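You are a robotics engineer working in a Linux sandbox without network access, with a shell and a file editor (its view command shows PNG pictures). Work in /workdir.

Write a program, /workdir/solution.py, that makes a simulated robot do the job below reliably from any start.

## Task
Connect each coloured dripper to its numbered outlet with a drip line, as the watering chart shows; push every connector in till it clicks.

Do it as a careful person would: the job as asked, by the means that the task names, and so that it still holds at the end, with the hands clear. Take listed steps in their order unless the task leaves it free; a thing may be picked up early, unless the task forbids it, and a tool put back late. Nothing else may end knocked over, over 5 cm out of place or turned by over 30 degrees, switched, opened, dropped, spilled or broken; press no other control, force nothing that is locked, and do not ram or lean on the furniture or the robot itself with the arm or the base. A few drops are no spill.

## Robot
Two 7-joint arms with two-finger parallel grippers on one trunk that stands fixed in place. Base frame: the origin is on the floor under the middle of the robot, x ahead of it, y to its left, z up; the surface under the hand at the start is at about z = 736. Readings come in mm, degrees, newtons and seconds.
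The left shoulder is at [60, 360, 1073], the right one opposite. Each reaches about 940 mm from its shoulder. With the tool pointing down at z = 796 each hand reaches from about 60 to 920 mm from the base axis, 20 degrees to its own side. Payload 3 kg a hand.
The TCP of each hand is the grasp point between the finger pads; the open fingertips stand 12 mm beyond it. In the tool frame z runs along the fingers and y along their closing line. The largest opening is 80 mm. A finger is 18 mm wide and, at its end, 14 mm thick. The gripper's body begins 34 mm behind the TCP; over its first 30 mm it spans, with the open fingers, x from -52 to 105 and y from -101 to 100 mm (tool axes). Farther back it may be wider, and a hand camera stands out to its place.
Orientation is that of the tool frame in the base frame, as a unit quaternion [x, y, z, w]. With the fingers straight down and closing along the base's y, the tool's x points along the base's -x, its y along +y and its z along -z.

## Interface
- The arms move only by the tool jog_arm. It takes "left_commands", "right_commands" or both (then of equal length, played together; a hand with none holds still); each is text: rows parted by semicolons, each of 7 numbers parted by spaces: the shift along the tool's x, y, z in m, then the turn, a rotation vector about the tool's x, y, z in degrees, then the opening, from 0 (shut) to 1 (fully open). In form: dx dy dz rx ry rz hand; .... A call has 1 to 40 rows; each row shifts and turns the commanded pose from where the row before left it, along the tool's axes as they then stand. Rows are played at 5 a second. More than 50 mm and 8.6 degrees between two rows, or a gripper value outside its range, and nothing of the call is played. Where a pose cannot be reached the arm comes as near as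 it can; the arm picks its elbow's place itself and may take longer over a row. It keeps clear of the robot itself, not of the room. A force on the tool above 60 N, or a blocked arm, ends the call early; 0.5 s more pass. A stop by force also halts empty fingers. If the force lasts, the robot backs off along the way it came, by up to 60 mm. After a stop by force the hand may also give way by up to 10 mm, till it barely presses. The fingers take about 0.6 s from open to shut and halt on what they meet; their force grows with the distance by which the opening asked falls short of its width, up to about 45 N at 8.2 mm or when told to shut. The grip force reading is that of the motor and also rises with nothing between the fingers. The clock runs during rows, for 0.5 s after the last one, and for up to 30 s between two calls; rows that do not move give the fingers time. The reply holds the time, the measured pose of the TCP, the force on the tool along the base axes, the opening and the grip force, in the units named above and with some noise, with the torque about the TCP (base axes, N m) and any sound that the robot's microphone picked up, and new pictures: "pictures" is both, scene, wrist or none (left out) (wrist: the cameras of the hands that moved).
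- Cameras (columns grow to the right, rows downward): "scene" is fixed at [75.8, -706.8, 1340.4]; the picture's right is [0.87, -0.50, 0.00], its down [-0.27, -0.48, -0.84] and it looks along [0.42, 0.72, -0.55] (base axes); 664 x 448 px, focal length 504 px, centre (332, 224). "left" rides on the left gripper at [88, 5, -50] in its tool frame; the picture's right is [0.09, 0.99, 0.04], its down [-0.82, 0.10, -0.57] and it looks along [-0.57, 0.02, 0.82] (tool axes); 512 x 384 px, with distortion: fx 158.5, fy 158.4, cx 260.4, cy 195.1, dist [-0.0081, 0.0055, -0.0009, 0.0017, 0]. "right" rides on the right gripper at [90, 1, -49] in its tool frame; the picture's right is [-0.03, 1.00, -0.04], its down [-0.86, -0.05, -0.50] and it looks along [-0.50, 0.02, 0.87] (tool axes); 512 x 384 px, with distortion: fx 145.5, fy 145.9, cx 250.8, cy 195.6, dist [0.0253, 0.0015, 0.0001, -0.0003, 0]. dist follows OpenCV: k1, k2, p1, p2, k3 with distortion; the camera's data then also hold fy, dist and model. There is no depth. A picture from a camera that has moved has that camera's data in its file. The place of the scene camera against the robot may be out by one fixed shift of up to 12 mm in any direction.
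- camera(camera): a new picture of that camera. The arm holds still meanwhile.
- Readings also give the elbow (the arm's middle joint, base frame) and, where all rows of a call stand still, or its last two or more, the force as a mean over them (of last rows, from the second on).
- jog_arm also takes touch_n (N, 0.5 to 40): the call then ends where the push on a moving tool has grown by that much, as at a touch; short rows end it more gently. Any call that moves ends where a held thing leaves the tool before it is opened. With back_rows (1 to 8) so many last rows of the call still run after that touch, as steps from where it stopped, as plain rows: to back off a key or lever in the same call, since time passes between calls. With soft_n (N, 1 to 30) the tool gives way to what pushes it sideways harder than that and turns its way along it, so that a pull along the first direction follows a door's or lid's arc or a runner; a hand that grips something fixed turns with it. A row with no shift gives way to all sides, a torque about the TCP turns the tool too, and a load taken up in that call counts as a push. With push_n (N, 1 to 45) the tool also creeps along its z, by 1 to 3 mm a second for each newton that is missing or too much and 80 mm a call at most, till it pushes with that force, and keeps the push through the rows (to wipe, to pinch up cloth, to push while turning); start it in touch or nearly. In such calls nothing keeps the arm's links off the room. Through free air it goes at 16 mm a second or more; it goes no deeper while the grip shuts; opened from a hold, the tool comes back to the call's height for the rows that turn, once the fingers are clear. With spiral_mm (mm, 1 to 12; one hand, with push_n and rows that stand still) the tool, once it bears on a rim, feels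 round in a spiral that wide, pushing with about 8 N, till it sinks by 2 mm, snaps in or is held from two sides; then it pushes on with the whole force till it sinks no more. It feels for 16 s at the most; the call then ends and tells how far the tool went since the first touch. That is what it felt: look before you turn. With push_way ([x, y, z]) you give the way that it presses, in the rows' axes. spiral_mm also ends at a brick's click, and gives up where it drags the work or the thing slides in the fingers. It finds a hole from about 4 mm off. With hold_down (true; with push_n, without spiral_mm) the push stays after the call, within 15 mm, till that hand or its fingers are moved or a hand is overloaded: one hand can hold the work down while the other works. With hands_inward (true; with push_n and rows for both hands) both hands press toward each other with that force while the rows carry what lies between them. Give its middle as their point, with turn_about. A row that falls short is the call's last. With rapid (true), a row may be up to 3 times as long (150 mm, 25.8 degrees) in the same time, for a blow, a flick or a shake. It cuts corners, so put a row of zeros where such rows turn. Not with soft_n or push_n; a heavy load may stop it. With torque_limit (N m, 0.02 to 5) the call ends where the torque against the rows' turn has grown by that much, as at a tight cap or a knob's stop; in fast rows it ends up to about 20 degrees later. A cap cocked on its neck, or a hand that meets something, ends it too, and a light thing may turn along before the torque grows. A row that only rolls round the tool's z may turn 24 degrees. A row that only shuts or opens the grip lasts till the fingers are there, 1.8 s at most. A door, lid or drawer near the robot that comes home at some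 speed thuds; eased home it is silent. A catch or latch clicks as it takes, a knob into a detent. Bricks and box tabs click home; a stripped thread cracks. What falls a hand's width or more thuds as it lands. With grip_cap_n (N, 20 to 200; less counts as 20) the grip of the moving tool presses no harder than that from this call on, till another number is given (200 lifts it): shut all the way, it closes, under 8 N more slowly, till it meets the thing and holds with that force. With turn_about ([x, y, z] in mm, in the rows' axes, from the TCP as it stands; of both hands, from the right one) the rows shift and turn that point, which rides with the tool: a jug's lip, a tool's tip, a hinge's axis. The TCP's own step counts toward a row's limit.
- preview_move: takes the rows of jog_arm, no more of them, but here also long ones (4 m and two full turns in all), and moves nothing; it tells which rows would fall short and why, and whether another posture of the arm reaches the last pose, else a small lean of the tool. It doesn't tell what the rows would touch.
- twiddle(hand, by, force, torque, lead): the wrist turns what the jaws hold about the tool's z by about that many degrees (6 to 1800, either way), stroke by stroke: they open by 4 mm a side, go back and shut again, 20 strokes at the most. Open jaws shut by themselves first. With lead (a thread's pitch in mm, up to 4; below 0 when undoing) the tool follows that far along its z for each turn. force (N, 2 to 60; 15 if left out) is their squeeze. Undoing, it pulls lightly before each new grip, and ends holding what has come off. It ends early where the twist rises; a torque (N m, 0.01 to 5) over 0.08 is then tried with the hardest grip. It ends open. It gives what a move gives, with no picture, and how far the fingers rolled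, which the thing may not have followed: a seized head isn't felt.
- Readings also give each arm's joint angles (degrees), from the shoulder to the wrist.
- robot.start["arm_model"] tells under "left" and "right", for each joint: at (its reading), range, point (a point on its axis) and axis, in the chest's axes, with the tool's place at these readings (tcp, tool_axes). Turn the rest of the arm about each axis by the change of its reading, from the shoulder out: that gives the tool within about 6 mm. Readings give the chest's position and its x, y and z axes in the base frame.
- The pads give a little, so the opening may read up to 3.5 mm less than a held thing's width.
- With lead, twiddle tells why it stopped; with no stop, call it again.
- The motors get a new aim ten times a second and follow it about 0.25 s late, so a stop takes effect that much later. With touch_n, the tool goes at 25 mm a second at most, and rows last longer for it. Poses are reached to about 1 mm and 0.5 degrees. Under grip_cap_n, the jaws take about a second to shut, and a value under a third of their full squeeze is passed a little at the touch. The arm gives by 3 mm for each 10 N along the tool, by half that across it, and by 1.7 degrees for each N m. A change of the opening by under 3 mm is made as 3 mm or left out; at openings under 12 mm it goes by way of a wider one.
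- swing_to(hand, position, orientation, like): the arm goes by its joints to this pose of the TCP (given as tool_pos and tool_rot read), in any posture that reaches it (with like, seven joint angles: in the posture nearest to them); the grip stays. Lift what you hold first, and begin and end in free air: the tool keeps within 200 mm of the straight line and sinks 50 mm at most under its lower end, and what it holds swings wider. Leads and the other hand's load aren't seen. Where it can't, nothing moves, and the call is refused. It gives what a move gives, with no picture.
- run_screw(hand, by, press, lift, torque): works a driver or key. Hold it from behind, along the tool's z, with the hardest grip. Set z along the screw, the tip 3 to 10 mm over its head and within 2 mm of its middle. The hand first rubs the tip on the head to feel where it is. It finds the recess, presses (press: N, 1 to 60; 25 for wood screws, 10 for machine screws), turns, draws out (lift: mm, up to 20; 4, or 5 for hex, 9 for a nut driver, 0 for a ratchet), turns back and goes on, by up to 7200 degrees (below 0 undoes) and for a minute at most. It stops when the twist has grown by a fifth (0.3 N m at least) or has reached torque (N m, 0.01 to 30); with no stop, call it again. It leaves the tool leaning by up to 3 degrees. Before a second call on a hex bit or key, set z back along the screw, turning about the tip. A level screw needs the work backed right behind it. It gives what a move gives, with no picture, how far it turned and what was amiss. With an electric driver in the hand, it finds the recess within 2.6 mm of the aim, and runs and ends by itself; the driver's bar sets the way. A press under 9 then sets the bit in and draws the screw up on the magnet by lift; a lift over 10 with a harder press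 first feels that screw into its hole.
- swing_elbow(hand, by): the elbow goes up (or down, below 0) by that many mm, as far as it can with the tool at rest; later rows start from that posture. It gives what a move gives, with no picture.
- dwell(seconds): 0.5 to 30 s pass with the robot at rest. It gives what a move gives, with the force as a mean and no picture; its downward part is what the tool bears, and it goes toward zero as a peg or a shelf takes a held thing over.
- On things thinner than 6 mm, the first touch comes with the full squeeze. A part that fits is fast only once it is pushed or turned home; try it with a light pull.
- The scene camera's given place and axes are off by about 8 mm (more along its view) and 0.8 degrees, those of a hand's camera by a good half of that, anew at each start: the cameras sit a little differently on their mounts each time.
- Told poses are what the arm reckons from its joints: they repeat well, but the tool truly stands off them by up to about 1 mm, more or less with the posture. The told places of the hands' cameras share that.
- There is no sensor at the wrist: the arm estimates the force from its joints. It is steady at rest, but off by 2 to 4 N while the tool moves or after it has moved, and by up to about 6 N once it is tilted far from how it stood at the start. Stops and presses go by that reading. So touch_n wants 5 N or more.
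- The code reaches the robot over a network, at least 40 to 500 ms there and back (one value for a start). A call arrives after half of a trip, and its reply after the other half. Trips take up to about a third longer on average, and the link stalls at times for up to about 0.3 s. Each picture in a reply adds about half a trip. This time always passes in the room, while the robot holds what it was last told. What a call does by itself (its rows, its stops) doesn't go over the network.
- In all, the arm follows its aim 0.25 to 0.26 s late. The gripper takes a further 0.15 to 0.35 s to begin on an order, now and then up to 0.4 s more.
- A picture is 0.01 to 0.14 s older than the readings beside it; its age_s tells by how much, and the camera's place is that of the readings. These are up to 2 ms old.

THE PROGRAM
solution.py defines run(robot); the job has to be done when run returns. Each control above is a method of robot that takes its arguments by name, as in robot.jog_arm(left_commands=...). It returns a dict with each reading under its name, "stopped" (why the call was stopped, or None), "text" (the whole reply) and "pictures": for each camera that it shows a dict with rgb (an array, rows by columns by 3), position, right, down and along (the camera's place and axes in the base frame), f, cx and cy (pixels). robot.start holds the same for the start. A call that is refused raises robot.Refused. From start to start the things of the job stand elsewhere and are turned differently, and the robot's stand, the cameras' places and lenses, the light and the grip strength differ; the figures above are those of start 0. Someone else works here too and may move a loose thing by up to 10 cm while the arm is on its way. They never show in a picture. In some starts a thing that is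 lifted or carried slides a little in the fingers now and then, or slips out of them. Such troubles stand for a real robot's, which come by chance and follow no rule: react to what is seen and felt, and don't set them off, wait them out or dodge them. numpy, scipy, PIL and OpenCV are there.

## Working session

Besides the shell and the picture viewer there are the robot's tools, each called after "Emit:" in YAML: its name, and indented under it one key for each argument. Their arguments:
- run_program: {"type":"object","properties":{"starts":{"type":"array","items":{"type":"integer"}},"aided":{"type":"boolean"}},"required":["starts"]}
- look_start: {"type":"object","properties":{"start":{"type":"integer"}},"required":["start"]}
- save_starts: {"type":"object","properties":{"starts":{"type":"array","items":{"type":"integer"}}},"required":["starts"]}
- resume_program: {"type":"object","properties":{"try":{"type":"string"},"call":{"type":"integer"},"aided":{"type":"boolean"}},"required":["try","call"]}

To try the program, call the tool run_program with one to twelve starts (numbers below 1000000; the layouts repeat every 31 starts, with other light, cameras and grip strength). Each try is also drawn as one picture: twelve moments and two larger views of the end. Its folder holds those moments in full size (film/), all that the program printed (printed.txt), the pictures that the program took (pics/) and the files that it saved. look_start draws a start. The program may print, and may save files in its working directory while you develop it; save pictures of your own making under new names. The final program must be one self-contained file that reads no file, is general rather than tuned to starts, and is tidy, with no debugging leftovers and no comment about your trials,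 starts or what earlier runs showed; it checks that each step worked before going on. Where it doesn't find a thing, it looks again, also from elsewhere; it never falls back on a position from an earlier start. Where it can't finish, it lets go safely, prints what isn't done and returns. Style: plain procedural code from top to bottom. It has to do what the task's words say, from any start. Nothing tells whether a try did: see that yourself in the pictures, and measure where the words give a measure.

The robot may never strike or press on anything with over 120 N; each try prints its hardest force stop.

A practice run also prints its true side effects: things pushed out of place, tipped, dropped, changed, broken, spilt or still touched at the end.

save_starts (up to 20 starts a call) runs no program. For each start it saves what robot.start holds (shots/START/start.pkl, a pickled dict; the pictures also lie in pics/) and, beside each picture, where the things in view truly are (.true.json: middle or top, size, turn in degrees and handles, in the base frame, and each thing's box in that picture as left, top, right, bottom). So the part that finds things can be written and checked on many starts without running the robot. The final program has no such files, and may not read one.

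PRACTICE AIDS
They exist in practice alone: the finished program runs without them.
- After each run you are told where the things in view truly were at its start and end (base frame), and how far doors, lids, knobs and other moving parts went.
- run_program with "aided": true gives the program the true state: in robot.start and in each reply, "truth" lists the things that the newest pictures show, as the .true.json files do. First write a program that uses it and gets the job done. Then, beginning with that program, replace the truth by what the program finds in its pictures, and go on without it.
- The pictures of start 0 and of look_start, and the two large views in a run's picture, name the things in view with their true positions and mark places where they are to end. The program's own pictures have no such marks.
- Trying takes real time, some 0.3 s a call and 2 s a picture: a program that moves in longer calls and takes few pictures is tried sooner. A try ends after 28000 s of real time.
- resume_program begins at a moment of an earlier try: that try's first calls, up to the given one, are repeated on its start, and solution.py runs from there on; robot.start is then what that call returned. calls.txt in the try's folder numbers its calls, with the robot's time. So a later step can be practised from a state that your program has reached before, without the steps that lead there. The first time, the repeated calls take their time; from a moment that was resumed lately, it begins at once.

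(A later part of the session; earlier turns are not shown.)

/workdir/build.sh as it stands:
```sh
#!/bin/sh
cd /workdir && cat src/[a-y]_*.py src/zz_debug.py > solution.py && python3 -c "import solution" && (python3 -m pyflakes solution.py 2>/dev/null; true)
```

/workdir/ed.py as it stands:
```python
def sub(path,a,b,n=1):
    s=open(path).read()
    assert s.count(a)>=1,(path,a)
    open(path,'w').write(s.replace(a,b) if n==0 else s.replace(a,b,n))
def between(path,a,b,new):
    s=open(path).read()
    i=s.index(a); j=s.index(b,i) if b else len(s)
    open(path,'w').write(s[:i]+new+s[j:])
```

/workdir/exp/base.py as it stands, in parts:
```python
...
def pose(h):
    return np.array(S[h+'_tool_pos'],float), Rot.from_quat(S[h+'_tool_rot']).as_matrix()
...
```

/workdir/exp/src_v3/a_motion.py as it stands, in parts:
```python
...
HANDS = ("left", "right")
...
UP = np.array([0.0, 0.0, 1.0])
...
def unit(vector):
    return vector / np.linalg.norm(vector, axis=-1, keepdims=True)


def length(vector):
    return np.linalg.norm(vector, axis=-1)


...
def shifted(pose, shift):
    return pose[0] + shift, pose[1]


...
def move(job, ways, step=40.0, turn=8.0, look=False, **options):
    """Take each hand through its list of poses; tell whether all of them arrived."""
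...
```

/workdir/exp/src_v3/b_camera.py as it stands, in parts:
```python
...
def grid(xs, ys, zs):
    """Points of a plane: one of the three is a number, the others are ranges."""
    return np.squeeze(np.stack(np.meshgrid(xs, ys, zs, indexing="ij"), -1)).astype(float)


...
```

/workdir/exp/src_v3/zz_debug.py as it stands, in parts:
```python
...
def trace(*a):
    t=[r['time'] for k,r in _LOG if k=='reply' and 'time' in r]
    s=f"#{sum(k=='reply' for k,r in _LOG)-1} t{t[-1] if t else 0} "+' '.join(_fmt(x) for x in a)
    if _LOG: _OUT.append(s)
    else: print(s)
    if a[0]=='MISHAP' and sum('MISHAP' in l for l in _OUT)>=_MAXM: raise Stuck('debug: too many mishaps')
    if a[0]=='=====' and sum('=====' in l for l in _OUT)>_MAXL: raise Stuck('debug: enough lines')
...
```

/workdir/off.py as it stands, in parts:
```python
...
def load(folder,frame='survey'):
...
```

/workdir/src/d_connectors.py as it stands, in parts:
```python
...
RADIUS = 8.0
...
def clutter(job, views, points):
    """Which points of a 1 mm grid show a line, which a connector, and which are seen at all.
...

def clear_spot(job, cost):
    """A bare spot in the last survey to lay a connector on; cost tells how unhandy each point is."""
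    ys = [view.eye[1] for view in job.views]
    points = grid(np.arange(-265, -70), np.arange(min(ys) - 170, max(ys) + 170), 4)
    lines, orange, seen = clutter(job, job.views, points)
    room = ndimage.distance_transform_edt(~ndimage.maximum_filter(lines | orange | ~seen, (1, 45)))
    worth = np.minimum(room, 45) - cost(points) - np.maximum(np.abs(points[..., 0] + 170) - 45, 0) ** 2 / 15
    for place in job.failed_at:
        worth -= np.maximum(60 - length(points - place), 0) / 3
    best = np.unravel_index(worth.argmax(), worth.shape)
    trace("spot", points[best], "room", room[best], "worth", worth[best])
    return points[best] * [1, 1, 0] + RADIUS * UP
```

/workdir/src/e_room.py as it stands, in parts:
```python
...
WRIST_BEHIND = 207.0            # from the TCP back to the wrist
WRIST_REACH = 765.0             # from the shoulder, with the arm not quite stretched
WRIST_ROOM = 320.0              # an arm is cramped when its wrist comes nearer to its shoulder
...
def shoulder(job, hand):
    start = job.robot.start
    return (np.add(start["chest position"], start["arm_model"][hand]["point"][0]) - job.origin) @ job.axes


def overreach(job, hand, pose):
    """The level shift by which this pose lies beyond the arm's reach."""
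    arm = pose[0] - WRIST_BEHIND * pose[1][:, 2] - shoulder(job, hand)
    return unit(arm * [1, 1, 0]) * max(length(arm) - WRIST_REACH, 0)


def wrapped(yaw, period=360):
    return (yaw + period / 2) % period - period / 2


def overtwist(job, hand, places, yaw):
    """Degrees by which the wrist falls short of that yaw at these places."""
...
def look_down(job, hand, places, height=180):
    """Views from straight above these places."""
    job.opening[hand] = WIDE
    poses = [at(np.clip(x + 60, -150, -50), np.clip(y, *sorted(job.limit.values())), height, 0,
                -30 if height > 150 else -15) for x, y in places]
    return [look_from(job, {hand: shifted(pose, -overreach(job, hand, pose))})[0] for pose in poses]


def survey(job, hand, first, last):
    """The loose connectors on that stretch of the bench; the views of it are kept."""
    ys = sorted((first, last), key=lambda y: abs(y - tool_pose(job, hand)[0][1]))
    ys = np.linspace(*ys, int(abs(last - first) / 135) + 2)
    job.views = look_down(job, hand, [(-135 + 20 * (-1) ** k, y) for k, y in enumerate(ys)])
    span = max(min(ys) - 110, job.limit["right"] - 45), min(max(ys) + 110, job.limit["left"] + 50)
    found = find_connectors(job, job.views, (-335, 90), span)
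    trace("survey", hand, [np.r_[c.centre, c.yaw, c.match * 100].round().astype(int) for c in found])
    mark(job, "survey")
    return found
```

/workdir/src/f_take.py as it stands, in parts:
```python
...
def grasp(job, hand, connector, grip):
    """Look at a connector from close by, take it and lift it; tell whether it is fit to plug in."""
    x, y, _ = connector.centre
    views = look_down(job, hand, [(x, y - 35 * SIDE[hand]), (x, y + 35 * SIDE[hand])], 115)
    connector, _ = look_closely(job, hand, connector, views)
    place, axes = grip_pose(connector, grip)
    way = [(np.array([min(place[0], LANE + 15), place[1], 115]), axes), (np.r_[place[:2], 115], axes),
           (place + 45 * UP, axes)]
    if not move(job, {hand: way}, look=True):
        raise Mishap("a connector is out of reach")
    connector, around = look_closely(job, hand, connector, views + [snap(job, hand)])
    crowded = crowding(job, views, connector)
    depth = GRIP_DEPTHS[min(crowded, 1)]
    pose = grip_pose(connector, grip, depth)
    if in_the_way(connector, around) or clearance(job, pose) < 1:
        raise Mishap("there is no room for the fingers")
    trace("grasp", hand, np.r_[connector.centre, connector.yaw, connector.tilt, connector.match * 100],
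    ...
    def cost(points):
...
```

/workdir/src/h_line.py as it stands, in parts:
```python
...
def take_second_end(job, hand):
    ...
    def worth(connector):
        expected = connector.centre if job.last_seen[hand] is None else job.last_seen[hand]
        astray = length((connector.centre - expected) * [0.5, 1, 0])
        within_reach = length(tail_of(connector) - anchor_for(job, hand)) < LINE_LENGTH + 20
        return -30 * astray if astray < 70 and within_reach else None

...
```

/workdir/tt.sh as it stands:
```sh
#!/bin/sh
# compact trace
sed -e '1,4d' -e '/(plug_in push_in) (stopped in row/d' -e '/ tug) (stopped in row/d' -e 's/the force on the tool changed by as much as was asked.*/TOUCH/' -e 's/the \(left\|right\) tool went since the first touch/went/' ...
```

```bash
cd /workdir; for r in runs/017_start*; do echo $r; grep -E "PART|PRESS|tail|pushed|seen in|mishap|nudge|\(180" $r/trace.txt | cut -c1-130; done
```

```text
runs/017_start19
#44 t111.4 PART 2 [-19.5  -1.2   0. ] False
#47 t116.9 seen in 2 [-5.1 -0.4 -0.1] 0.85 (TRUE [-1.2  0.2  0.8])
#51 t126.2 pushed [-38.8  41.1   2. ] [-43.6  -7.8   1.2] 10.40
#51 t126.2 BADPRESS none
#54 t132.3 seen in 2 [-5.3 -0.2 -0.1] 0.86 (TRUE [ 1.2  0.6 -2.2])
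#59 t141.8   tail [-38.5  -0.8   1.2] 8.40
#61 t146.3 pushed [-38.3  40.2   1.3] [-45.  -15.5   5.6] 8.10
#63 t150.8 pushed [-38.3  40.1   1.5] [-44.9 -12.5  -5. ] 8.10
#65 t155.4 pushed [-36.8  40.5   6.2] [-44.3  -6.3 -13.9] 8.40
#67 t160.0 pushed [-36.6  40.2   6.7] [-42.9  -0.7 -22.9] 8.40
#69 t163.7 PRESS none
#70 t165.4 seen in 2 [-0.8 -1.  -0. ] 0.82 (TRUE [-1.5  0.   0.8])
#75 t174.6   tail [-36.4  -0.1   2. ] 7.50
#77 t179.2 pushed [-34.8  40.8   0.8] [-45.9  -9.3   3.8] 6.70
#79 t183.7 PRESS CLICK
#122 t291.1 PART 4 [-19.9  -0.6   0.7] False
#125 t296.3 seen in 4 [-5.8 -0.3 -0.1] 0.86 (TRUE [-0.8  0.2  0.9])
#130 t306.5   tail [-40.6  -0.4   0.2] 7.50
#132 t311.0 pushed [-34.3 -40.3   0.8] [-45.   -9.5   1. ] 7.50
#134 t315.6 PRESS CLICK
#135 t317.1 seen in 4 [-0.5 -0.  -0. ] 0.84 (TRUE [ 0.2  0.7 -0.1])
#191 t452.1 PART white [-18.8  -0.7   1.3] False
#194 t457.5 seen in white [-5.  -0.2 -0.1] 0.85 (TRUE [-1.1  0.3  1.6])
#198 t466.7 pushed [ -38.3 -185.4    1.5] [-44.9  -5.6   2. ] 9.30
#198 t466.7 BADPRESS none
#201 t473.0 seen in white [-5.2 -0.2 -0.1] 0.86 (TRUE [ 1.1  0.8 -2.4])
#206 t482.6   tail [-37.8   0.3   0.9] 8.40
#208 t487.9 pushed [ -37.6 -184.9    1.5] [-43.5  -1.4  -0.4] 8.40
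#210 t492.5 pushed [ -34.2 -185.2    4.1] [-44.3  -2.1  -7.4] 8.40
#212 t498.4 PRESS CLICK
#213 t499.9 seen in white [-1.3 -0.1 -0. ] 0.85 (TRUE [ 1.3  0.9 -0.5])
#237 t554.0 PART green [-21.5  -0.8   1.3] False
#240 t559.2 seen in green [-4.9  0.1 -0. ] 0.88 (TRUE [-3.3  0.4  0.8])
#245 t569.0   tail [-41.9  -0.1   0.7] 7.20
#247 t573.5 pushed [ -33.6 -285.4    1. ] [-44.7  -4.7   0.8] 7.00
#249 t578.3 PRESS CLICK
#250 t579.7 seen in green [-0.6  0.1 -0. ] 0.84 (TRUE [ 1.6  0.7 -0.2])
runs/017_start44
#47 t118.9 PART 2 [-17.9  -0.8   0.5] False
#50 t124.2 seen in 2 [-5.5 -0.8 -0.1] 0.88 (TRUE [-0.1  0.6  0.6])
#54 t133.8 pushed [-39.1  40.4   3. ] [-44.6  -7.6   4.6] 8.60
#54 t133.8 BADPRESS none
#57 t140.4 seen in 2 [-6.2 -0.6 -0.1] 0.89 (TRUE [ 1.6  0.2 -2.4])
#62 t150.5   tail [-38.9   0.3   1.4] 8.60
#64 t155.1 pushed [-37.9  40.9   0.6] [-44.7  -9.6   2.9] 8.60
#66 t159.7 pushed [-34.8  39.4   3.3] [-45.7  -5.5  -7.6] 8.30
#68 t164.2 PRESS CLICK
#69 t165.7 seen in 2 [-1.5 -0.4 -0.1] 0.87 (TRUE [ 1.   0.4 -0.5])
#93 t223.9 PART 4 [-16.6  -0.8  -2.2] False
#96 t229.4 seen in 4 [-6.3 -0.7 -0.1] 0.89 (TRUE [ 1.3  0.5 -1.3])
#101 t239.7   tail [-39.5   0.4   0.9] 8.30
#103 t244.3 pushed [-37.7 -39.4  -0.3] [-46.2  -5.7   3.3] 8.60
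#105 t248.9 pushed [-34.3 -40.5   2.7] [-45.7  -5.3  -7.9] 8.30
#107 t253.6 PRESS CLICK
#108 t255.1 seen in 4 [-1.2 -0.4 -0.1] 0.83 (TRUE [ 1.3  0.4 -0.3])
#132 t315.6 PART white [-16.4  -0.7  -0.7] False
#135 t321.1 seen in white [-4.4 -0.6 -0.1] 0.87 (TRUE [ 0.3  0.4 -0.3])
#139 t330.5 pushed [ -38.1 -185.     2.7] [-46.5  -3.5   7.5] 8.60
#139 t330.5 BADPRESS none
#142 t336.9 seen in white [-5.   0.2 -0.1] 0.89 (TRUE [ 2.1  0.4 -2.2])
#147 t347.5   tail [-37.4  -0.3   0.5] 8.60
#149 t352.1 pushed [ -36.7 -184.5    0.6] [-45.2  -3.8   2.9] 8.60
#151 t356.8 pushed [ -33.3 -185.3    3.4] [-45.4  -3.2  -5.5] 8.60
#153 t361.4 PRESS CLICK
#154 t362.9 seen in white [ 0.2 -0.1 -0.1] 0.87 (TRUE [ 0.8  0.1 -0.3])
#223 t513.8 PART green [-15.7  -0.8  -1.2] False
#226 t519.1 seen in green [-3.  -0.8 -0. ] 0.90 (TRUE [-0.8 -0.5 -0.4])
#231 t529.6   tail [-38.1  -0.4  -0. ] 8.30
#233 t534.2 pushed [ -32.7 -285.2    1.6] [-42.7  -4.3   2.8] 8.30
#235 t539.0 PRESS CLICK
#236 t540.5 seen in green [-0.1 -0.5 -0.1] 0.87 (TRUE [ 1.5  0.4 -0.3])
```

```bash
cd /workdir && sed -i 's/_MAXM=5/_MAXM=6/' src/zz_debug.py && ./build.sh
```

```text
(no output)
```

Emit:
run_program:
  starts: [39,43,91,56]
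  aided: true

```text
start 39: the program ran to its end; ended at 1307 s after 473 calls; force stops 0; side effects: none; picture: runs/018_start39/film.png
truly, at the start (base frame, mm): drip line middle [451.0, 82.0, 749.0]; line connector middle [490.0, 349.0, 755.0], turned -9.0 degrees; line connector middle [382.0, -177.0, 755.0], turned 160.0 degrees; drip line middle [475.0, -65.0, 751.0]; line connector middle [535.0, 195.0, 755.0], turned -7.0 degrees; line connector middle [344.0, -295.0, 755.0], turned 140.0 degrees; drip line middle [490.0, 28.0, 749.0]; line connector middle [519.0, 287.0, 755.0], turned 33.0 degrees; line connector middle [420.0, -230.0, 755.0], turned 154.0 degrees; drip line middle [600.0, -110.0, 749.0]; line connector middle [648.0, 153.0, 755.0], turned -22.0 degrees; line connector middle [543.0, -373.0, 755.0], turned 164.0 degrees; drip line middle [551.0, 58.0, 749.0]; line connector middle [575.0, 326.0, 755.0], turned 1.0 degrees; line connector middle [507.0, -208.0, 755.0], turned 169.0 degrees; potted aster middle [691.0, -269.0, 849.0], turned -119.0 degrees
truly, at the end (base frame, mm): drip line middle [572.0, 160.0, 763.0]; line connector middle [725.0, 306.0, 787.0], turned -103.0 degrees; line connector middle [642.0, -29.0, 787.0], turned -108.0 degrees; drip line middle [546.0, 75.0, 764.0]; line connector middle [701.0, 209.0, 787.0], turned -103.0 degrees; line connector middle [623.0, -106.0, 787.0], turned -107.0 degrees; drip line middle [521.0, 16.0, 763.0]; line connector middle [677.0, 112.0, 787.0], turned -102.0 degrees; line connector middle [613.0, -145.0, 787.0], turned -108.0 degrees; drip line middle [476.0, -180.0, 765.0]; line connector middle [564.0, -344.0, 787.0], turned 116.0 degrees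; line connector middle [632.0, -68.0, 787.0], turned -106.0 degrees; drip line middle [495.0, -89.0, 764.0]; line connector middle [588.0, -247.0, 787.0], turned -94.0 degrees; line connector middle [652.0, 10.0, 787.0], turned -112.0 degrees; potted aster middle [836.0, 285.0, 834.0], turned -161.0 degrees
All five drippers are connected.

start 43: the program ran to its end; ended at 1386 s after 580 calls; force stops 0; side effects: none; picture: runs/018_start43/film.png
truly, at the start (base frame, mm): drip line middle [375.0, 22.0, 739.0]; line connector middle [359.0, 286.0, 744.0], turned 15.0 degrees; line connector middle [441.0, -217.0, 744.0], turned -134.0 degrees; drip line middle [447.0, 22.0, 739.0]; line connector middle [396.0, 287.0, 744.0], turned 17.0 degrees; line connector middle [488.0, -244.0, 744.0], turned -166.0 degrees; drip line middle [519.0, 205.0, 739.0]; line connector middle [444.0, 465.0, 744.0], turned 16.0 degrees; line connector middle [590.0, -56.0, 744.0], turned -165.0 degrees; drip line middle [531.0, 62.0, 740.0]; line connector middle [553.0, 316.0, 744.0], turned 27.0 degrees; line connector middle [594.0, -185.0, 744.0], turned -148.0 degrees; drip line middle [501.0, 48.0, 739.0]; line connector middle [444.0, 302.0, 744.0], turned 29.0 degrees; line connector middle [557.0, -213.0, 744.0], turned -164.0 degrees; potted aster middle [668.0, 220.0, 833.0], turned -113.0 degrees
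truly, at the end (base frame, mm): drip line middle [451.0, 215.0, 752.0]; line connector middle [543.0, 409.0, 776.0], turned -84.0 degrees; line connector middle [579.0, 66.0, 776.0], turned -89.0 degrees; drip line middle [453.0, 130.0, 753.0]; line connector middle [554.0, 310.0, 776.0], turned -83.0 degrees; line connector middle [587.0, -14.0, 776.0], turned -89.0 degrees; drip line middle [450.0, 59.0, 753.0]; line connector middle [564.0, 210.0, 776.0], turned -83.0 degrees; line connector middle [591.0, -54.0, 776.0], turned -85.0 degrees; drip line middle [461.0, -39.0, 754.0]; line connector middle [602.0, -158.0, 776.0], turned -81.0 degrees; line connector middle [575.0, 106.0, 776.0], turned -110.0 degrees; drip line middle [474.0, -136.0, 755.0]; line connector middle [613.0, -257.0, 777.0], turned -115.0 degrees; line connector middle [583.0, 26.0, 776.0], turned -81.0 degrees; potted aster middle [666.0, 425.0, 823.0], turned -117.0 degrees
All five drippers are connected.

start 91: the program ran to its end; ended at 1329 s after 528 calls; force stops 0; side effects: none; picture: runs/018_start91/film.png
truly, at the start (base frame, mm): drip line middle [373.0, 133.0, 747.0]; line connector middle [458.0, 387.0, 752.0], turned -27.0 degrees; line connector middle [331.0, -133.0, 752.0], turned 178.0 degrees; drip line middle [509.0, -142.0, 748.0]; line connector middle [599.0, 110.0, 753.0], turned -176.0 degrees; line connector middle [384.0, -379.0, 752.0], turned -24.0 degrees; drip line middle [596.0, 144.0, 747.0]; line connector middle [629.0, 412.0, 752.0], turned -5.0 degrees; line connector middle [555.0, -124.0, 752.0], turned 170.0 degrees; drip line middle [490.0, -100.0, 748.0]; line connector middle [531.0, 159.0, 752.0], turned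 -31.0 degrees; line connector middle [479.0, -367.0, 752.0], turned 172.0 degrees; drip line middle [481.0, 96.0, 749.0]; line connector middle [612.0, 315.0, 753.0], turned 170.0 degrees; line connector middle [273.0, -36.0, 710.0], turned -79.0 degrees; potted aster middle [753.0, 191.0, 832.0], turned -149.0 degrees
truly, at the end (base frame, mm): drip line middle [465.0, -12.0, 763.0]; line connector middle [615.0, 117.0, 784.0], turned -99.0 degrees; line connector middle [563.0, -142.0, 784.0], turned -105.0 degrees; drip line middle [510.0, 165.0, 760.0]; line connector middle [656.0, 313.0, 785.0], turned -99.0 degrees; line connector middle [587.0, -25.0, 785.0], turned 80.0 degrees; drip line middle [487.0, 76.0, 761.0]; line connector middle [636.0, 215.0, 784.0], turned -101.0 degrees; line connector middle [571.0, -103.0, 785.0], turned -103.0 degrees; drip line middle [442.0, -95.0, 763.0]; line connector middle [542.0, -246.0, 785.0], turned -101.0 degrees; line connector middle [594.0, 14.0, 784.0], turned -102.0 degrees; drip line middle [388.0, -205.0, 758.0]; line connector middle [579.0, -64.0, 784.0], turned 98.0 degrees; line connector middle [287.0, -447.0, 754.0], turned -23.0 degrees; potted aster middle [768.0, 296.0, 832.0], turned -170.0 degrees
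white: a connector is out of reach
green: a connector is out of reach
green: a connector is out of reach
green: a connector is out of reach
green: the other end of the line cannot be taken
green: the other end of the line cannot be taken
Cannot go on: debug: too many mishaps
Not connected: green

start 56: the program ran to its end; ended at 1444 s after 495 calls; force stops 0; side effects: none; picture: runs/018_start56/film.png
truly, at the start (base frame, mm): drip line middle [327.0, 109.0, 735.0]; line connector middle [388.0, 355.0, 742.0], turned -59.0 degrees; line connector middle [354.0, -141.0, 741.0], turned -149.0 degrees; drip line middle [412.0, 0.0, 737.0]; line connector middle [320.0, 243.0, 742.0], turned -52.0 degrees; line connector middle [404.0, -263.0, 741.0], turned 163.0 degrees; drip line middle [443.0, 176.0, 736.0]; line connector middle [463.0, 444.0, 741.0], turned -14.0 degrees; line connector middle [450.0, -94.0, 741.0], turned 178.0 degrees; drip line middle [567.0, -111.0, 736.0]; line connector middle [554.0, 156.0, 741.0], turned -10.0 degrees; line connector middle [547.0, -372.0, 741.0], turned 153.0 degrees; drip line middle [491.0, 2.0, 736.0]; line connector middle [486.0, 271.0, 741.0], turned 8.0 degrees; line connector middle [469.0, -267.0, 741.0], turned 179.0 degrees; potted aster middle [648.0, 318.0, 821.0], turned -75.0 degrees
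truly, at the end (base frame, mm): drip line middle [457.0, -54.0, 751.0]; line connector middle [596.0, -162.0, 773.0], turned 97.0 degrees; line connector middle [566.0, 101.0, 773.0], turned -91.0 degrees; drip line middle [438.0, 220.0, 749.0]; line connector middle [532.0, 404.0, 773.0], turned -81.0 degrees; line connector middle [571.0, 62.0, 773.0], turned -130.0 degrees; drip line middle [445.0, 124.0, 750.0]; line connector middle [543.0, 305.0, 773.0], turned -82.0 degrees; line connector middle [580.0, -18.0, 773.0], turned -87.0 degrees; drip line middle [467.0, -138.0, 752.0]; line connector middle [607.0, -262.0, 774.0], turned 126.0 degrees; line connector middle [575.0, 21.0, 773.0], turned -84.0 degrees; drip line middle [441.0, 57.0, 750.0]; line connector middle [554.0, 206.0, 773.0], turned -83.0 degrees; line connector middle [584.0, -58.0, 773.0], turned -87.0 degrees; potted aster middle [654.0, 425.0, 820.0], turned -120.0 degrees
All five drippers are connected.
```

```bash
cd /workdir; ./tt.sh runs/018_start91 160 | sed -n '/===== white/,$p' | grep -v "in hand\| shut\|seen in\|pushed\|plug_in push" | cut -c1-160
```

```text
#309 t795.2 ===== white
#314 t803.2 survey right ([ -82 -326 7 -77 90])
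#314 t803.2 ranked ((-285 None False -325))
#314 t803.2 rake right [ -82.4 -325.5 7.4] -77.39 at -72.70 -288.23 room 9.00
#317 t811.7 down [ 0.5 -0.6 -0.2] [0.4 1.4 0. ]
#327 t828.6 survey right ([-135 -328 7 -90 89])
#327 t828.6 ranked ((104 (0 15) False -327))
#330 t837.7 grasp right [-134.6 -327.4 7.7 -89. -1.2 91.6] crowded 0 grip (0 15) (TRUE [-0.1 -0.8 -0.3])
#333 t843.6 down [ 0.2 0.1 -0.1] [-1.4 0.5 1. ] [-124. -24. 141. 161. 25. 7. 95.]
#337 t851.6 spot [-215. -329. 4.] room 60.00 worth 45.00
#351 t914.1 laid right [-96. -17. 142. 126. -18. 29. 38.]
#364 t943.5 survey right ([-218 -336 7 -87 89])
#364 t943.5 ranked ((-203 (0 15) False -335))
#367 t949.5 .. (take grasp) (right hand OOR: row 9 (row 9: the arm would meet the robot's body; short by 3.0 mm and 4.0 degrees))
#367 t949.5 MISHAP white a connector is out of reach
#372 t958.0 parked right [-157. 21. 118. 152. -28. 42. -4.]
#374 t966.0 unwound right [ 1. -35. 2. 144. 1. 71. 14.]
#377 t972.3 survey right ([-218 -336 8 -87 89])
#377 t972.3 ranked ((-151 (0 15) False -335))
#380 t980.7 grasp right [-217.8 -335.7 7.3 -85.7 -2. 91.5] crowded 0 grip (0 15) (TRUE [-0.8 -1.3 0.1])
#383 t986.6 down [ 0.1 0.8 -0.1] [1. 1.5 2.1] [-62. -66. 118. 167. 99. 52. 56.]
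#389 t1005.1 tug right True 496.90 ([ 0.9 0.1 -2.1] [ 1.1 4.8 -1.8])
#403 t1038.3 parked right [-160. 19. 122. 153. -25. 40. -6.]
#405 t1046.2 unwound right [ 1. -35. 2. 144. 1. 71. 14.]
#406 t1048.8 ===== green
#411 t1057.0 survey right ([-196 16 7 -22 84])
#411 t1057.0 ranked ((55 (0 15) False 16))
#414 t1063.3 grasp right [-195.4 16.2 7.7 -20.7 -2.6 87.6] crowded 2 grip (0 15) (TRUE [-0.6 -0.8 -0.3])
#417 t1069.3 down [-0.8 -0.3 0.2] [-0.1 0.8 2. ] [ 59. 27. -12. 138. -25. 15. 104.]
#419 t1073.3 spot [-215. -194.5 4. ] room 45.28 worth 24.61
#420 t1077.7 .. (set_aside lower_and_release) (stopped in row 7 (right hand): TOUCH
#431 t1096.5 survey right ([-197 -43 29 -2 90])
#431 t1096.5 ranked ((40 (0 15) False -43))
#434 t1104.6 grasp right [-196.2 -42.9 30.2 -2.2 19.2 91. ] crowded 2 grip (0 15) (TRUE [-0. -0.9 -0.7])
#437 t1110.6 down [ 0.4 0.1 -0.1] [1.9 0.7 0.5] [ 96. 31. -52. 150. -46. -2. 111.]
#439 t1113.5 spot [-202. -222.5 4. ] room 45.19 worth 26.09
#440 t1117.6 .. (set_aside lower_and_release) (stopped in row 2 (right hand): TOUCH
#442 t1121.7 .. (set_aside lower_and_release) (stopped in row 12 (right hand): TOUCH
#451 t1136.1 survey right ([-198 -43 23 6 91])
#451 t1136.1 ranked ((-109 (0 15) False -43))
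#454 t1145.8 grasp right [-197.6 -42.6 23.5 6.5 12.2 89.8] crowded 2 grip (0 15) (TRUE [ 0.2 -0.4 -1.1])
#457 t1151.5 down [ 0.6 0.5 -0.1] [ 0.6 0.4 -0.6] [ 98. 34. -50. 154. -23. -11. 85.]
#461 t1160.0 spot [-215. -409.4 4. ] room 60.00 worth 45.00
#475 t1221.2 laid right [-15. 9. 56. 137. -50. 33. 56.]
#488 t1250.9 survey right ([-221 -432 8 -96 90])
#488 t1250.9 ranked ((-697 (0 15) False -432))
#491 t1257.7 .. (take grasp) (right hand OOR: row 12 (row 12: joint 4 at its end (1 is at the shoulder); short by 8.0 mm and 8.0 d)
#491 t1257.7 MISHAP green a connector is out of reach
#496 t1268.1 parked right [-49. -11. 14. 154. 4. 38. -27.]
#498 t1271.5 survey right ([-221 -432 8 -96 90])
#498 t1271.5 ranked ((-154 (0 15) False -432))
#501 t1278.3 .. (take grasp) (right hand OOR: row 11 (row 11: joint 4 at its end (1 is at the shoulder); short by 3.0 mm and 2.0 d)
#501 t1278.3 MISHAP green a connector is out of reach
#506 t1288.1 parked right [-67. -13. 33. 154. 12. 38. -33.]
#508 t1291.2 survey right ([-221 -433 8 -96 90])
#508 t1291.2 ranked ((-303 (0 15) False -432))
#511 t1297.9 .. (take grasp) (right hand OOR: row 11 (row 11: joint 4 at its end (1 is at the shoulder); short by 3.0 mm and 2.0 d)
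#511 t1297.9 MISHAP green a connector is out of reach
#516 t1308.1 parked right [-49. -11. 14. 154. 4. 38. -27.]
#518 t1312.0 survey right ([-221 -432 8 -97 90])
#518 t1312.0 ranked ()
#518 t1312.0 MISHAP green the other end of the line cannot be taken
#523 t1319.6 parked right [-44. -11. 9. 154. 3. 37. -26.]
#528 t1328.4 survey right ([-221 -433 8 -96 90])
#528 t1328.4 ranked ()
#528 t1328.4 MISHAP green the other end of the line cannot be taken
#528 t1328.4 real 2628.29 cpu 42.40 pics 193
```

View /workdir/runs/018_start91/film.png

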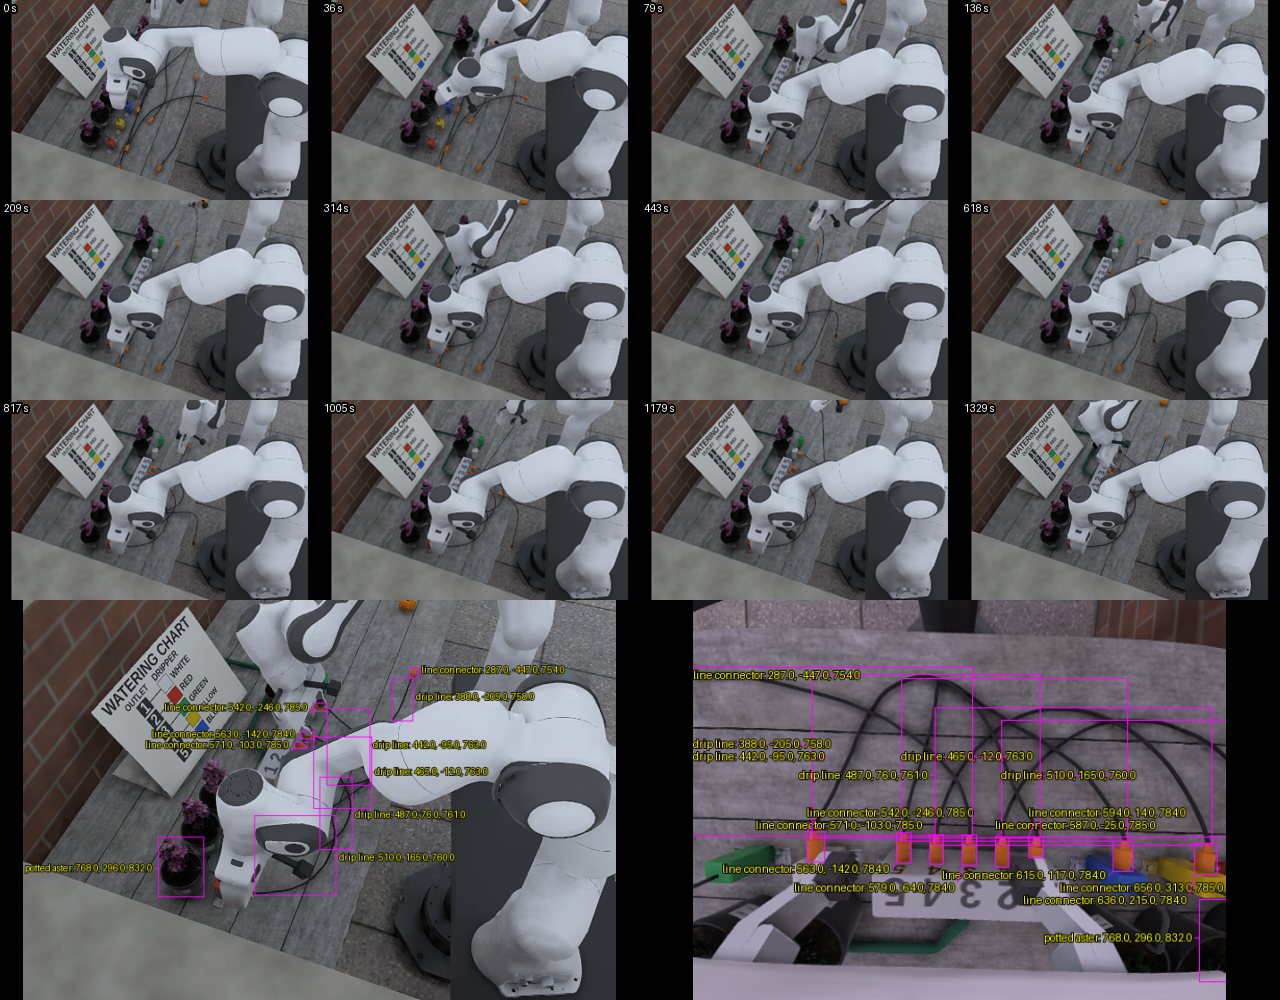

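```bash
cd /workdir && python3 calls.py runs/018_start91 418 423 | cut -c1-220; python3 calls.py runs/018_start91 439 443 | cut -c1-220; for s in 39 43 56; do echo == $s; ./tt.sh runs/018_start$s 130 | grep -E "=====|nudge|\(180|rake|spot|halted|OOR|TOUCH|tail|crowded 2|unwound|caught|thud" | cut -c1-120; done
```

```text
418 1070.8 set_fingers r 2 t [-200.4   17.5   18.4] [-20.6  12.2  -0.3] err [0.  0.  0.3] 0.0 F [-0.1  1.2  1.3] o 14.2  
419 1073.3 carry r 4 t13 [-199.1   17.7   59.8] [-20.9  12.4   0. ] err [ 0.6 -0.1 -0.4] 0.3 F [ 0.6  1.7 -0.3] o 14.2  
420 1077.7 lower_and_release r 16 t8 [-203.9  -59.6   60.5] [-21.2  12.7   0.5] err [ 16.2 133.1   0.9] 0.5 F [ 8.8  3.3 -0.3] o 14.2 STOP 
421 1078.7 lower_and_release r 2 t14 [-204.6  -59.3   59.8] [-20.9  12.4  -0.2] err [-0.7  0.3  0.1] 0.3 F [9.  3.9 0.6] o 14.2  
422 1081.8 lower_and_release r 12 t8 [-203.4  -58.5   20.9] [-20.9  12.3   0.2] err [0.9 1.1 1.2] 0.3 F [13.   6.2  4.1] o 14.2  
423 1084.4 set_fingers r 2 t [-199.9  -58.    23. ] [-21.1  12.7   0.5] err [3.5 0.5 2.1] 0.5 F [0.1 3.5 0. ] o 24.2  
439 1113.5 carry r 3 t13 [-200.5  -42.8   59.4] [-2.1 25.  -0.1] err [-0.1 -0.1 -0.6] 0.1 F [-0.6  0.6 -1.5] o 14.5  
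440 1117.6 lower_and_release r 13 t8 [-200.1  -58.4   60. ] [-2.3 25.3  0.3] err [  5.5 164.    2.8] 0.5 F [4.  3.1 0.2] o 14.5 STOP 
441 1118.6 lower_and_release r 2 t14 [-200.7  -58.4   57.6] [-2.4 25.2 -0.2] err [-0.5 -0.   0.2] 0.4 F [4.2 3.9 1. ] o 14.5  
442 1121.7 lower_and_release r 12 t8 [-198.1  -57.7   21.3] [-2.4 25.  -0.1] err [2.2 0.8 3.8] 0.1 F [2.7 0.4 2.1] o 14.5 STOP 
443 1123.2 set_fingers r 2 t [-198.2  -57.7   21.4] [-2.4 25.  -0.1] err [-0.1 -0.   0.1] 0.0 F [ 1.  -0.8  1.1] o 24.5  
== 39
#31 t66.4 rake right [ -24.9 -317.5 7.7] -90.79 at -5.84 -251.64 room 9.00
#44 t96.7 ===== red
#59 t140.8 spot [-187. -86.5 4. ] room 22.36 worth 22.36
#116 t314.8 ===== yellow
#131 t353.6 spot [-215. -101.1 4. ] room 45.12 worth 45.00
#190 t538.3 unwound right [ 3. -27. 1. 138. 0. 70. 17.]
#191 t541.1 ===== blue
#206 t577.1 spot [-215. -125.3 4. ] room 45.12 worth 45.00
#222 t637.8 ranked ((-742 (180 0) False -134))
#230 t656.3 grasp left [-229.5 -135. 7.4 132.6 0.7 93. ] crowded 0 grip (180 0) (TRUE [-0.2 -0.3 0.7])
#235 t666.9 spot [-216. 286.4 4. ] room 45.88 worth 8.85
#285 t802.0 ===== white
#290 t810.9 rake right [ -99. -166.2 7.5] -86.59 at -85.54 -128.25 room 9.00
#313 t864.0 spot [-215. -329.9 4. ] room 60.01 worth 45.00
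#368 t1034.4 unwound right [ 2. -27. 1. 138. 0. 69. 17.]
#369 t1037.2 ===== green
#374 t1046.2 rake right [ -64.8 -317. 7.7] -84.24 at -52.65 -279.23 room 9.00
#397 t1103.9 spot [-215. -409.6 4. ] room 74.52 worth 45.00
#452 t1268.6 unwound right [ 3. -27. 1. 138. 0. 70. 17.]
== 43
#31 t57.5 rake right [-12.5 -81.8 7.4] -81.95 at -16.53 26.61 room 6.00
#44 t83.8 rake right [ -21.7 -210.1 7. ] -62.06 at -19.13 -177.01 room 9.00
#57 t109.2 rake right [-47.2 -85.5 7.2] -80.25 at -36.91 -48.37 room 9.00
#70 t135.7 ===== red
#85 t168.9 spot [-175. 44.6 4. ] room 29.83 worth 29.83
#123 t296.6 .. (plug_in caught_in_hole) (stopped in row 6 (left hand): TOUCH
#123 t296.6 caught [ 0.5 0.1 -0.1] [-0.6 0.7 -1.9] True
#132 t314.0 .. (make_sure press_home) (stopped in row 8 (left hand): TOUCH
#133 t315.2 tail [-36.6 -0.1 1.1] 7.70
#150 t354.1 .. (plug_in caught_in_hole) (stopped in row 6 (right hand): TOUCH
#150 t354.1 caught [ 0.5 0. -0.1] [-1.8 -1.2 -2.4] True
#159 t372.6 .. (make_sure press_home) (stopped in row 11 (right hand): TOUCH
#160 t374.0 tail [-35.6 -0.1 -0.1] 8.20
#170 t392.6 ===== yellow
#185 t426.0 spot [-215. 73.4 4. ] room 54.38 worth 45.00
#223 t551.1 .. (plug_in caught_in_hole) (stopped in row 6 (left hand): TOUCH
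#223 t551.1 caught [0.4 0. 0. ] [-2.2 -0.7 0.2] True
#232 t569.2 .. (make_sure press_home) (stopped in row 10 (left hand): TOUCH
#233 t570.5 tail [-35.9 -0.3 0.2] 7.70
#256 t613.1 ===== blue
#261 t620.4 rake right [-86.5 -87.2 7.5] -90.65 at -71.34 -49.29 room 9.00
#277 t654.4 grasp right [-135.7 -88.7 11. -103.8 1.2 90.9] crowded 2 grip (0 15) (TRUE [-0.3 -1. 1.1])
#282 t663.4 spot [-159. -182.3 4. ] room 45.19 worth 40.53
#303 t708.6 spot [-215. 2.9 4. ] room 44.94 worth 33.67
#319 t770.0 ranked ((-272 (180 0) False 3))
#327 t786.3 grasp left [-221.1 3.3 7.5 91.1 5.8 91.8] crowded 0 grip (180 0) (TRUE [ 0.3 0.2 -0.4])
#332 t795.9 spot [-222. 211.8 4. ] room 44.91 worth 26.76
#384 t923.5 unwound right [ 11. -17. -1. 130. -0. 67. 4.]
#385 t926.1 ===== white
#390 t933.6 rake right [ -85.2 -219.4 7.6] -97.52 at -67.45 -181.70 room 9.00
#403 t958.5 nudge right [-157.8 -280.4 17.7] [-148.1 -205.2 17.7]
#425 t1004.4 spot [-215. -329.3 4. ] room 100.90 worth 45.00
#446 t1084.4 .. (plug_in caught_in_hole) (stopped in row 6 (right hand): TOUCH
#446 t1084.4 caught [0.5 0. 0. ] [-1. -1.3 0.5] True
#455 t1102.7 .. (make_sure press_home) (stopped in row 10 (right hand): TOUCH
#456 t1104.1 tail [-34.8 0.2 1. ] 7.70
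#492 t1182.0 ===== green
#507 t1212.0 spot [-215. -409.5 4. ] room 130.00 worth 45.00
== 56
#31 t73.6 ===== red
#46 t118.4 spot [-213. 66.4 4. ] room 45.12 worth 40.41
#62 t185.6 ranked ((-547 (180 0) False 62))
#69 t205.0 grasp left [-220. 62.8 7.4 90.9 5.4 91.5] crowded 0 grip (180 0) (TRUE [-0.1 0.3 -0.6])
#74 t216.6 spot [-184. 141.2 4. ] room 45.71 worth 41.36
#126 t364.4 unwound right [ 20. -18. -10. 131. -3. 66. 5.]
#127 t367.2 ===== yellow
#142 t403.5 spot [-203. 81.4 4. ] room 45.54 worth 45.00
#180 t539.5 .. (plug_in caught_in_hole) (stopped in row 6 (left hand): TOUCH
#180 t539.5 caught [0.4 0. 0. ] [-0.4 -1.9 -1.1] True
#205 t612.6 unwound right [ 20. -18. -10. 131. -3. 67. 5.]
#206 t615.5 ===== blue
#214 t637.1 grasp right [-255.3 -147.4 7.1 -70. -1.4 90.6] crowded 2 grip (0 15) (TRUE [ 0.1 -0.9 -0.2])
#219 t648.3 spot [-214. -224.4 4. ] room 45.25 worth 42.03
#240 t703.2 spot [-191. -22.3 4. ] room 35.90 worth 22.37
#256 t769.2 ranked ((-341 (180 0) False -25))
#264 t790.0 grasp left [-200.7 -25.5 7.3 91.3 5.5 91.1] crowded 0 grip (180 0) (TRUE [-0.1 0.9 -0.4])
#269 t801.5 spot [-118. 163.6 4. ] room 35.00 worth 16.67
#321 t939.8 unwound right [ 20. -18. -10. 131. -3. 66. 6.]
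#322 t942.6 ===== white
#337 t982.0 spot [-215. -329.1 4. ] room 55.08 worth 45.00
#358 t1068.7 .. (plug_in caught_in_hole) (stopped in row 4 (right hand): TOUCH
#358 t1068.7 caught [0.4 0. 0. ] [-0.1 -1.8 -0.2] True
#394 t1164.4 ===== green
#399 t1175.5 rake right [ -83.9 -388. 7.2] -121.03 at -42.31 -355.21 room 9.00
#422 t1235.6 spot [-215. -409.1 4. ] room 52.00 worth 45.00
```

```bash
cd /workdir && python3 - <<'E'
from ed import *
p='src/e_room.py'
sub(p,"WRIST_REACH = 765.0             # from the shoulder, with the arm not quite stretched","WRIST_REACH = (250.0, 765.0)    # from the shoulder, with the arm not quite folded and stretched")
between(p,"def overreach","def wrapped",'''def overreach(job, hand, pose):
    """The level shift by which this pose lies too far from the arm's shoulder, or too near."""
    arm = pose[0] - WRIST_BEHIND * pose[1][:, 2] - shoulder(job, hand)
    return unit(arm * [1, 1, 0]) * (length(arm) - np.clip(length(arm), *WRIST_REACH))


def within_reach(job, hand, pose):
    return shifted(pose, -overreach(job, hand, pose))


''')
sub(p,"{hand: shifted(pose, -overreach(job, hand, pose))}","{hand: within_reach(job, hand, pose)}")
p='src/f_take.py'
sub(p,"    if not move(job, {hand: way}, look=True):","    if not move(job, {hand: [within_reach(job, hand, pose) for pose in way]}, look=True):")
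p='src/h_line.py'
sub(p,"        within_reach = length","        near_enough = length"); sub(p,"and within_reach else","and near_enough else")
p='src/d_connectors.py'
s=open(p).read(); i=s.index("def clear_spot"); open(p,'w').write(s[:i])
sub('src/e_room.py',"def survey(",'''def clear_spot(job, cost):
    """A bare spot in the last survey to lay a connector on; cost tells how unhandy each point is."""
    ys = [view.eye[1] for view in job.views]
    points = grid(np.arange(-265, -70), np.arange(min(ys) - 170, max(ys) + 170), 4)
    lines, orange, seen = clutter(job, job.views, points)
    room = ndimage.distance_transform_edt(~ndimage.maximum_filter(lines | orange | ~seen, (1, 45)))
    off_middle = np.abs(points[..., 0] + 165)
    worth = np.minimum(room, 45) - cost(points) - off_middle / 20 - np.maximum(off_middle - 45, 0) ** 2 / 15
    for hand in HANDS:
        worth -= np.maximum(WRIST_REACH[0] + 30 - length((points - shoulder(job, hand))[..., :2]), 0)
    for place in job.failed_at:
        worth -= np.maximum(60 - length(points - place), 0) / 3
    best = np.unravel_index(worth.argmax(), worth.shape)
    trace("spot", points[best], "room", room[best], "worth", worth[best])
    return points[best] * [1, 1, 0] + RADIUS * UP


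def survey(''')
E
./build.sh; cat > check.py <<'E'
"""check end state of aided runs from log truth: which ports joined, depth"""
import pickle,sys,numpy as np
for run in sys.argv[1:]:
    L=pickle.load(open(run+'/log.pkl','rb'))
    tr=open(run+'/trace.txt').read().split('\n')
    c=lambda s:sum(s in l for l in tr)
    print(run,'mish',c('MISHAP'),'rake',c(' rake '),'nudge',c(' nudge '),'rev',c('grip (180'),'crowd2',c('crowded 2'),'press',c(' tail '),'halt',c('carry halted'),'OOR',c('OOR'),'thud',c('thud'),'snaps',c('snap'),'uncaught',sum('caught [' in l and 'False' in l for l in tr),tr[-2][-40:])
E
python3 check.py runs/018*
```

```text
runs/018_start39 mish 0 rake 3 nudge 0 rev 1 crowd2 0 press 0 halt 0 OOR 0 thud 0 snaps 10 uncaught 0  t1307.1 real 2319.99 cpu 42.42 pics 160
runs/018_start43 mish 0 rake 5 nudge 1 rev 1 crowd2 1 press 4 halt 0 OOR 0 thud 0 snaps 10 uncaught 0  t1386.2 real 2477.64 cpu 48.67 pics 187
runs/018_start56 mish 0 rake 1 nudge 0 rev 2 crowd2 1 press 0 halt 0 OOR 0 thud 0 snaps 10 uncaught 0  t1444.0 real 2389.32 cpu 37.65 pics 167
runs/018_start91 mish 6 rake 4 nudge 0 rev 1 crowd2 4 press 0 halt 0 OOR 4 thud 0 snaps 9 uncaught 0  t1328.4 real 2628.29 cpu 42.40 pics 193
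```

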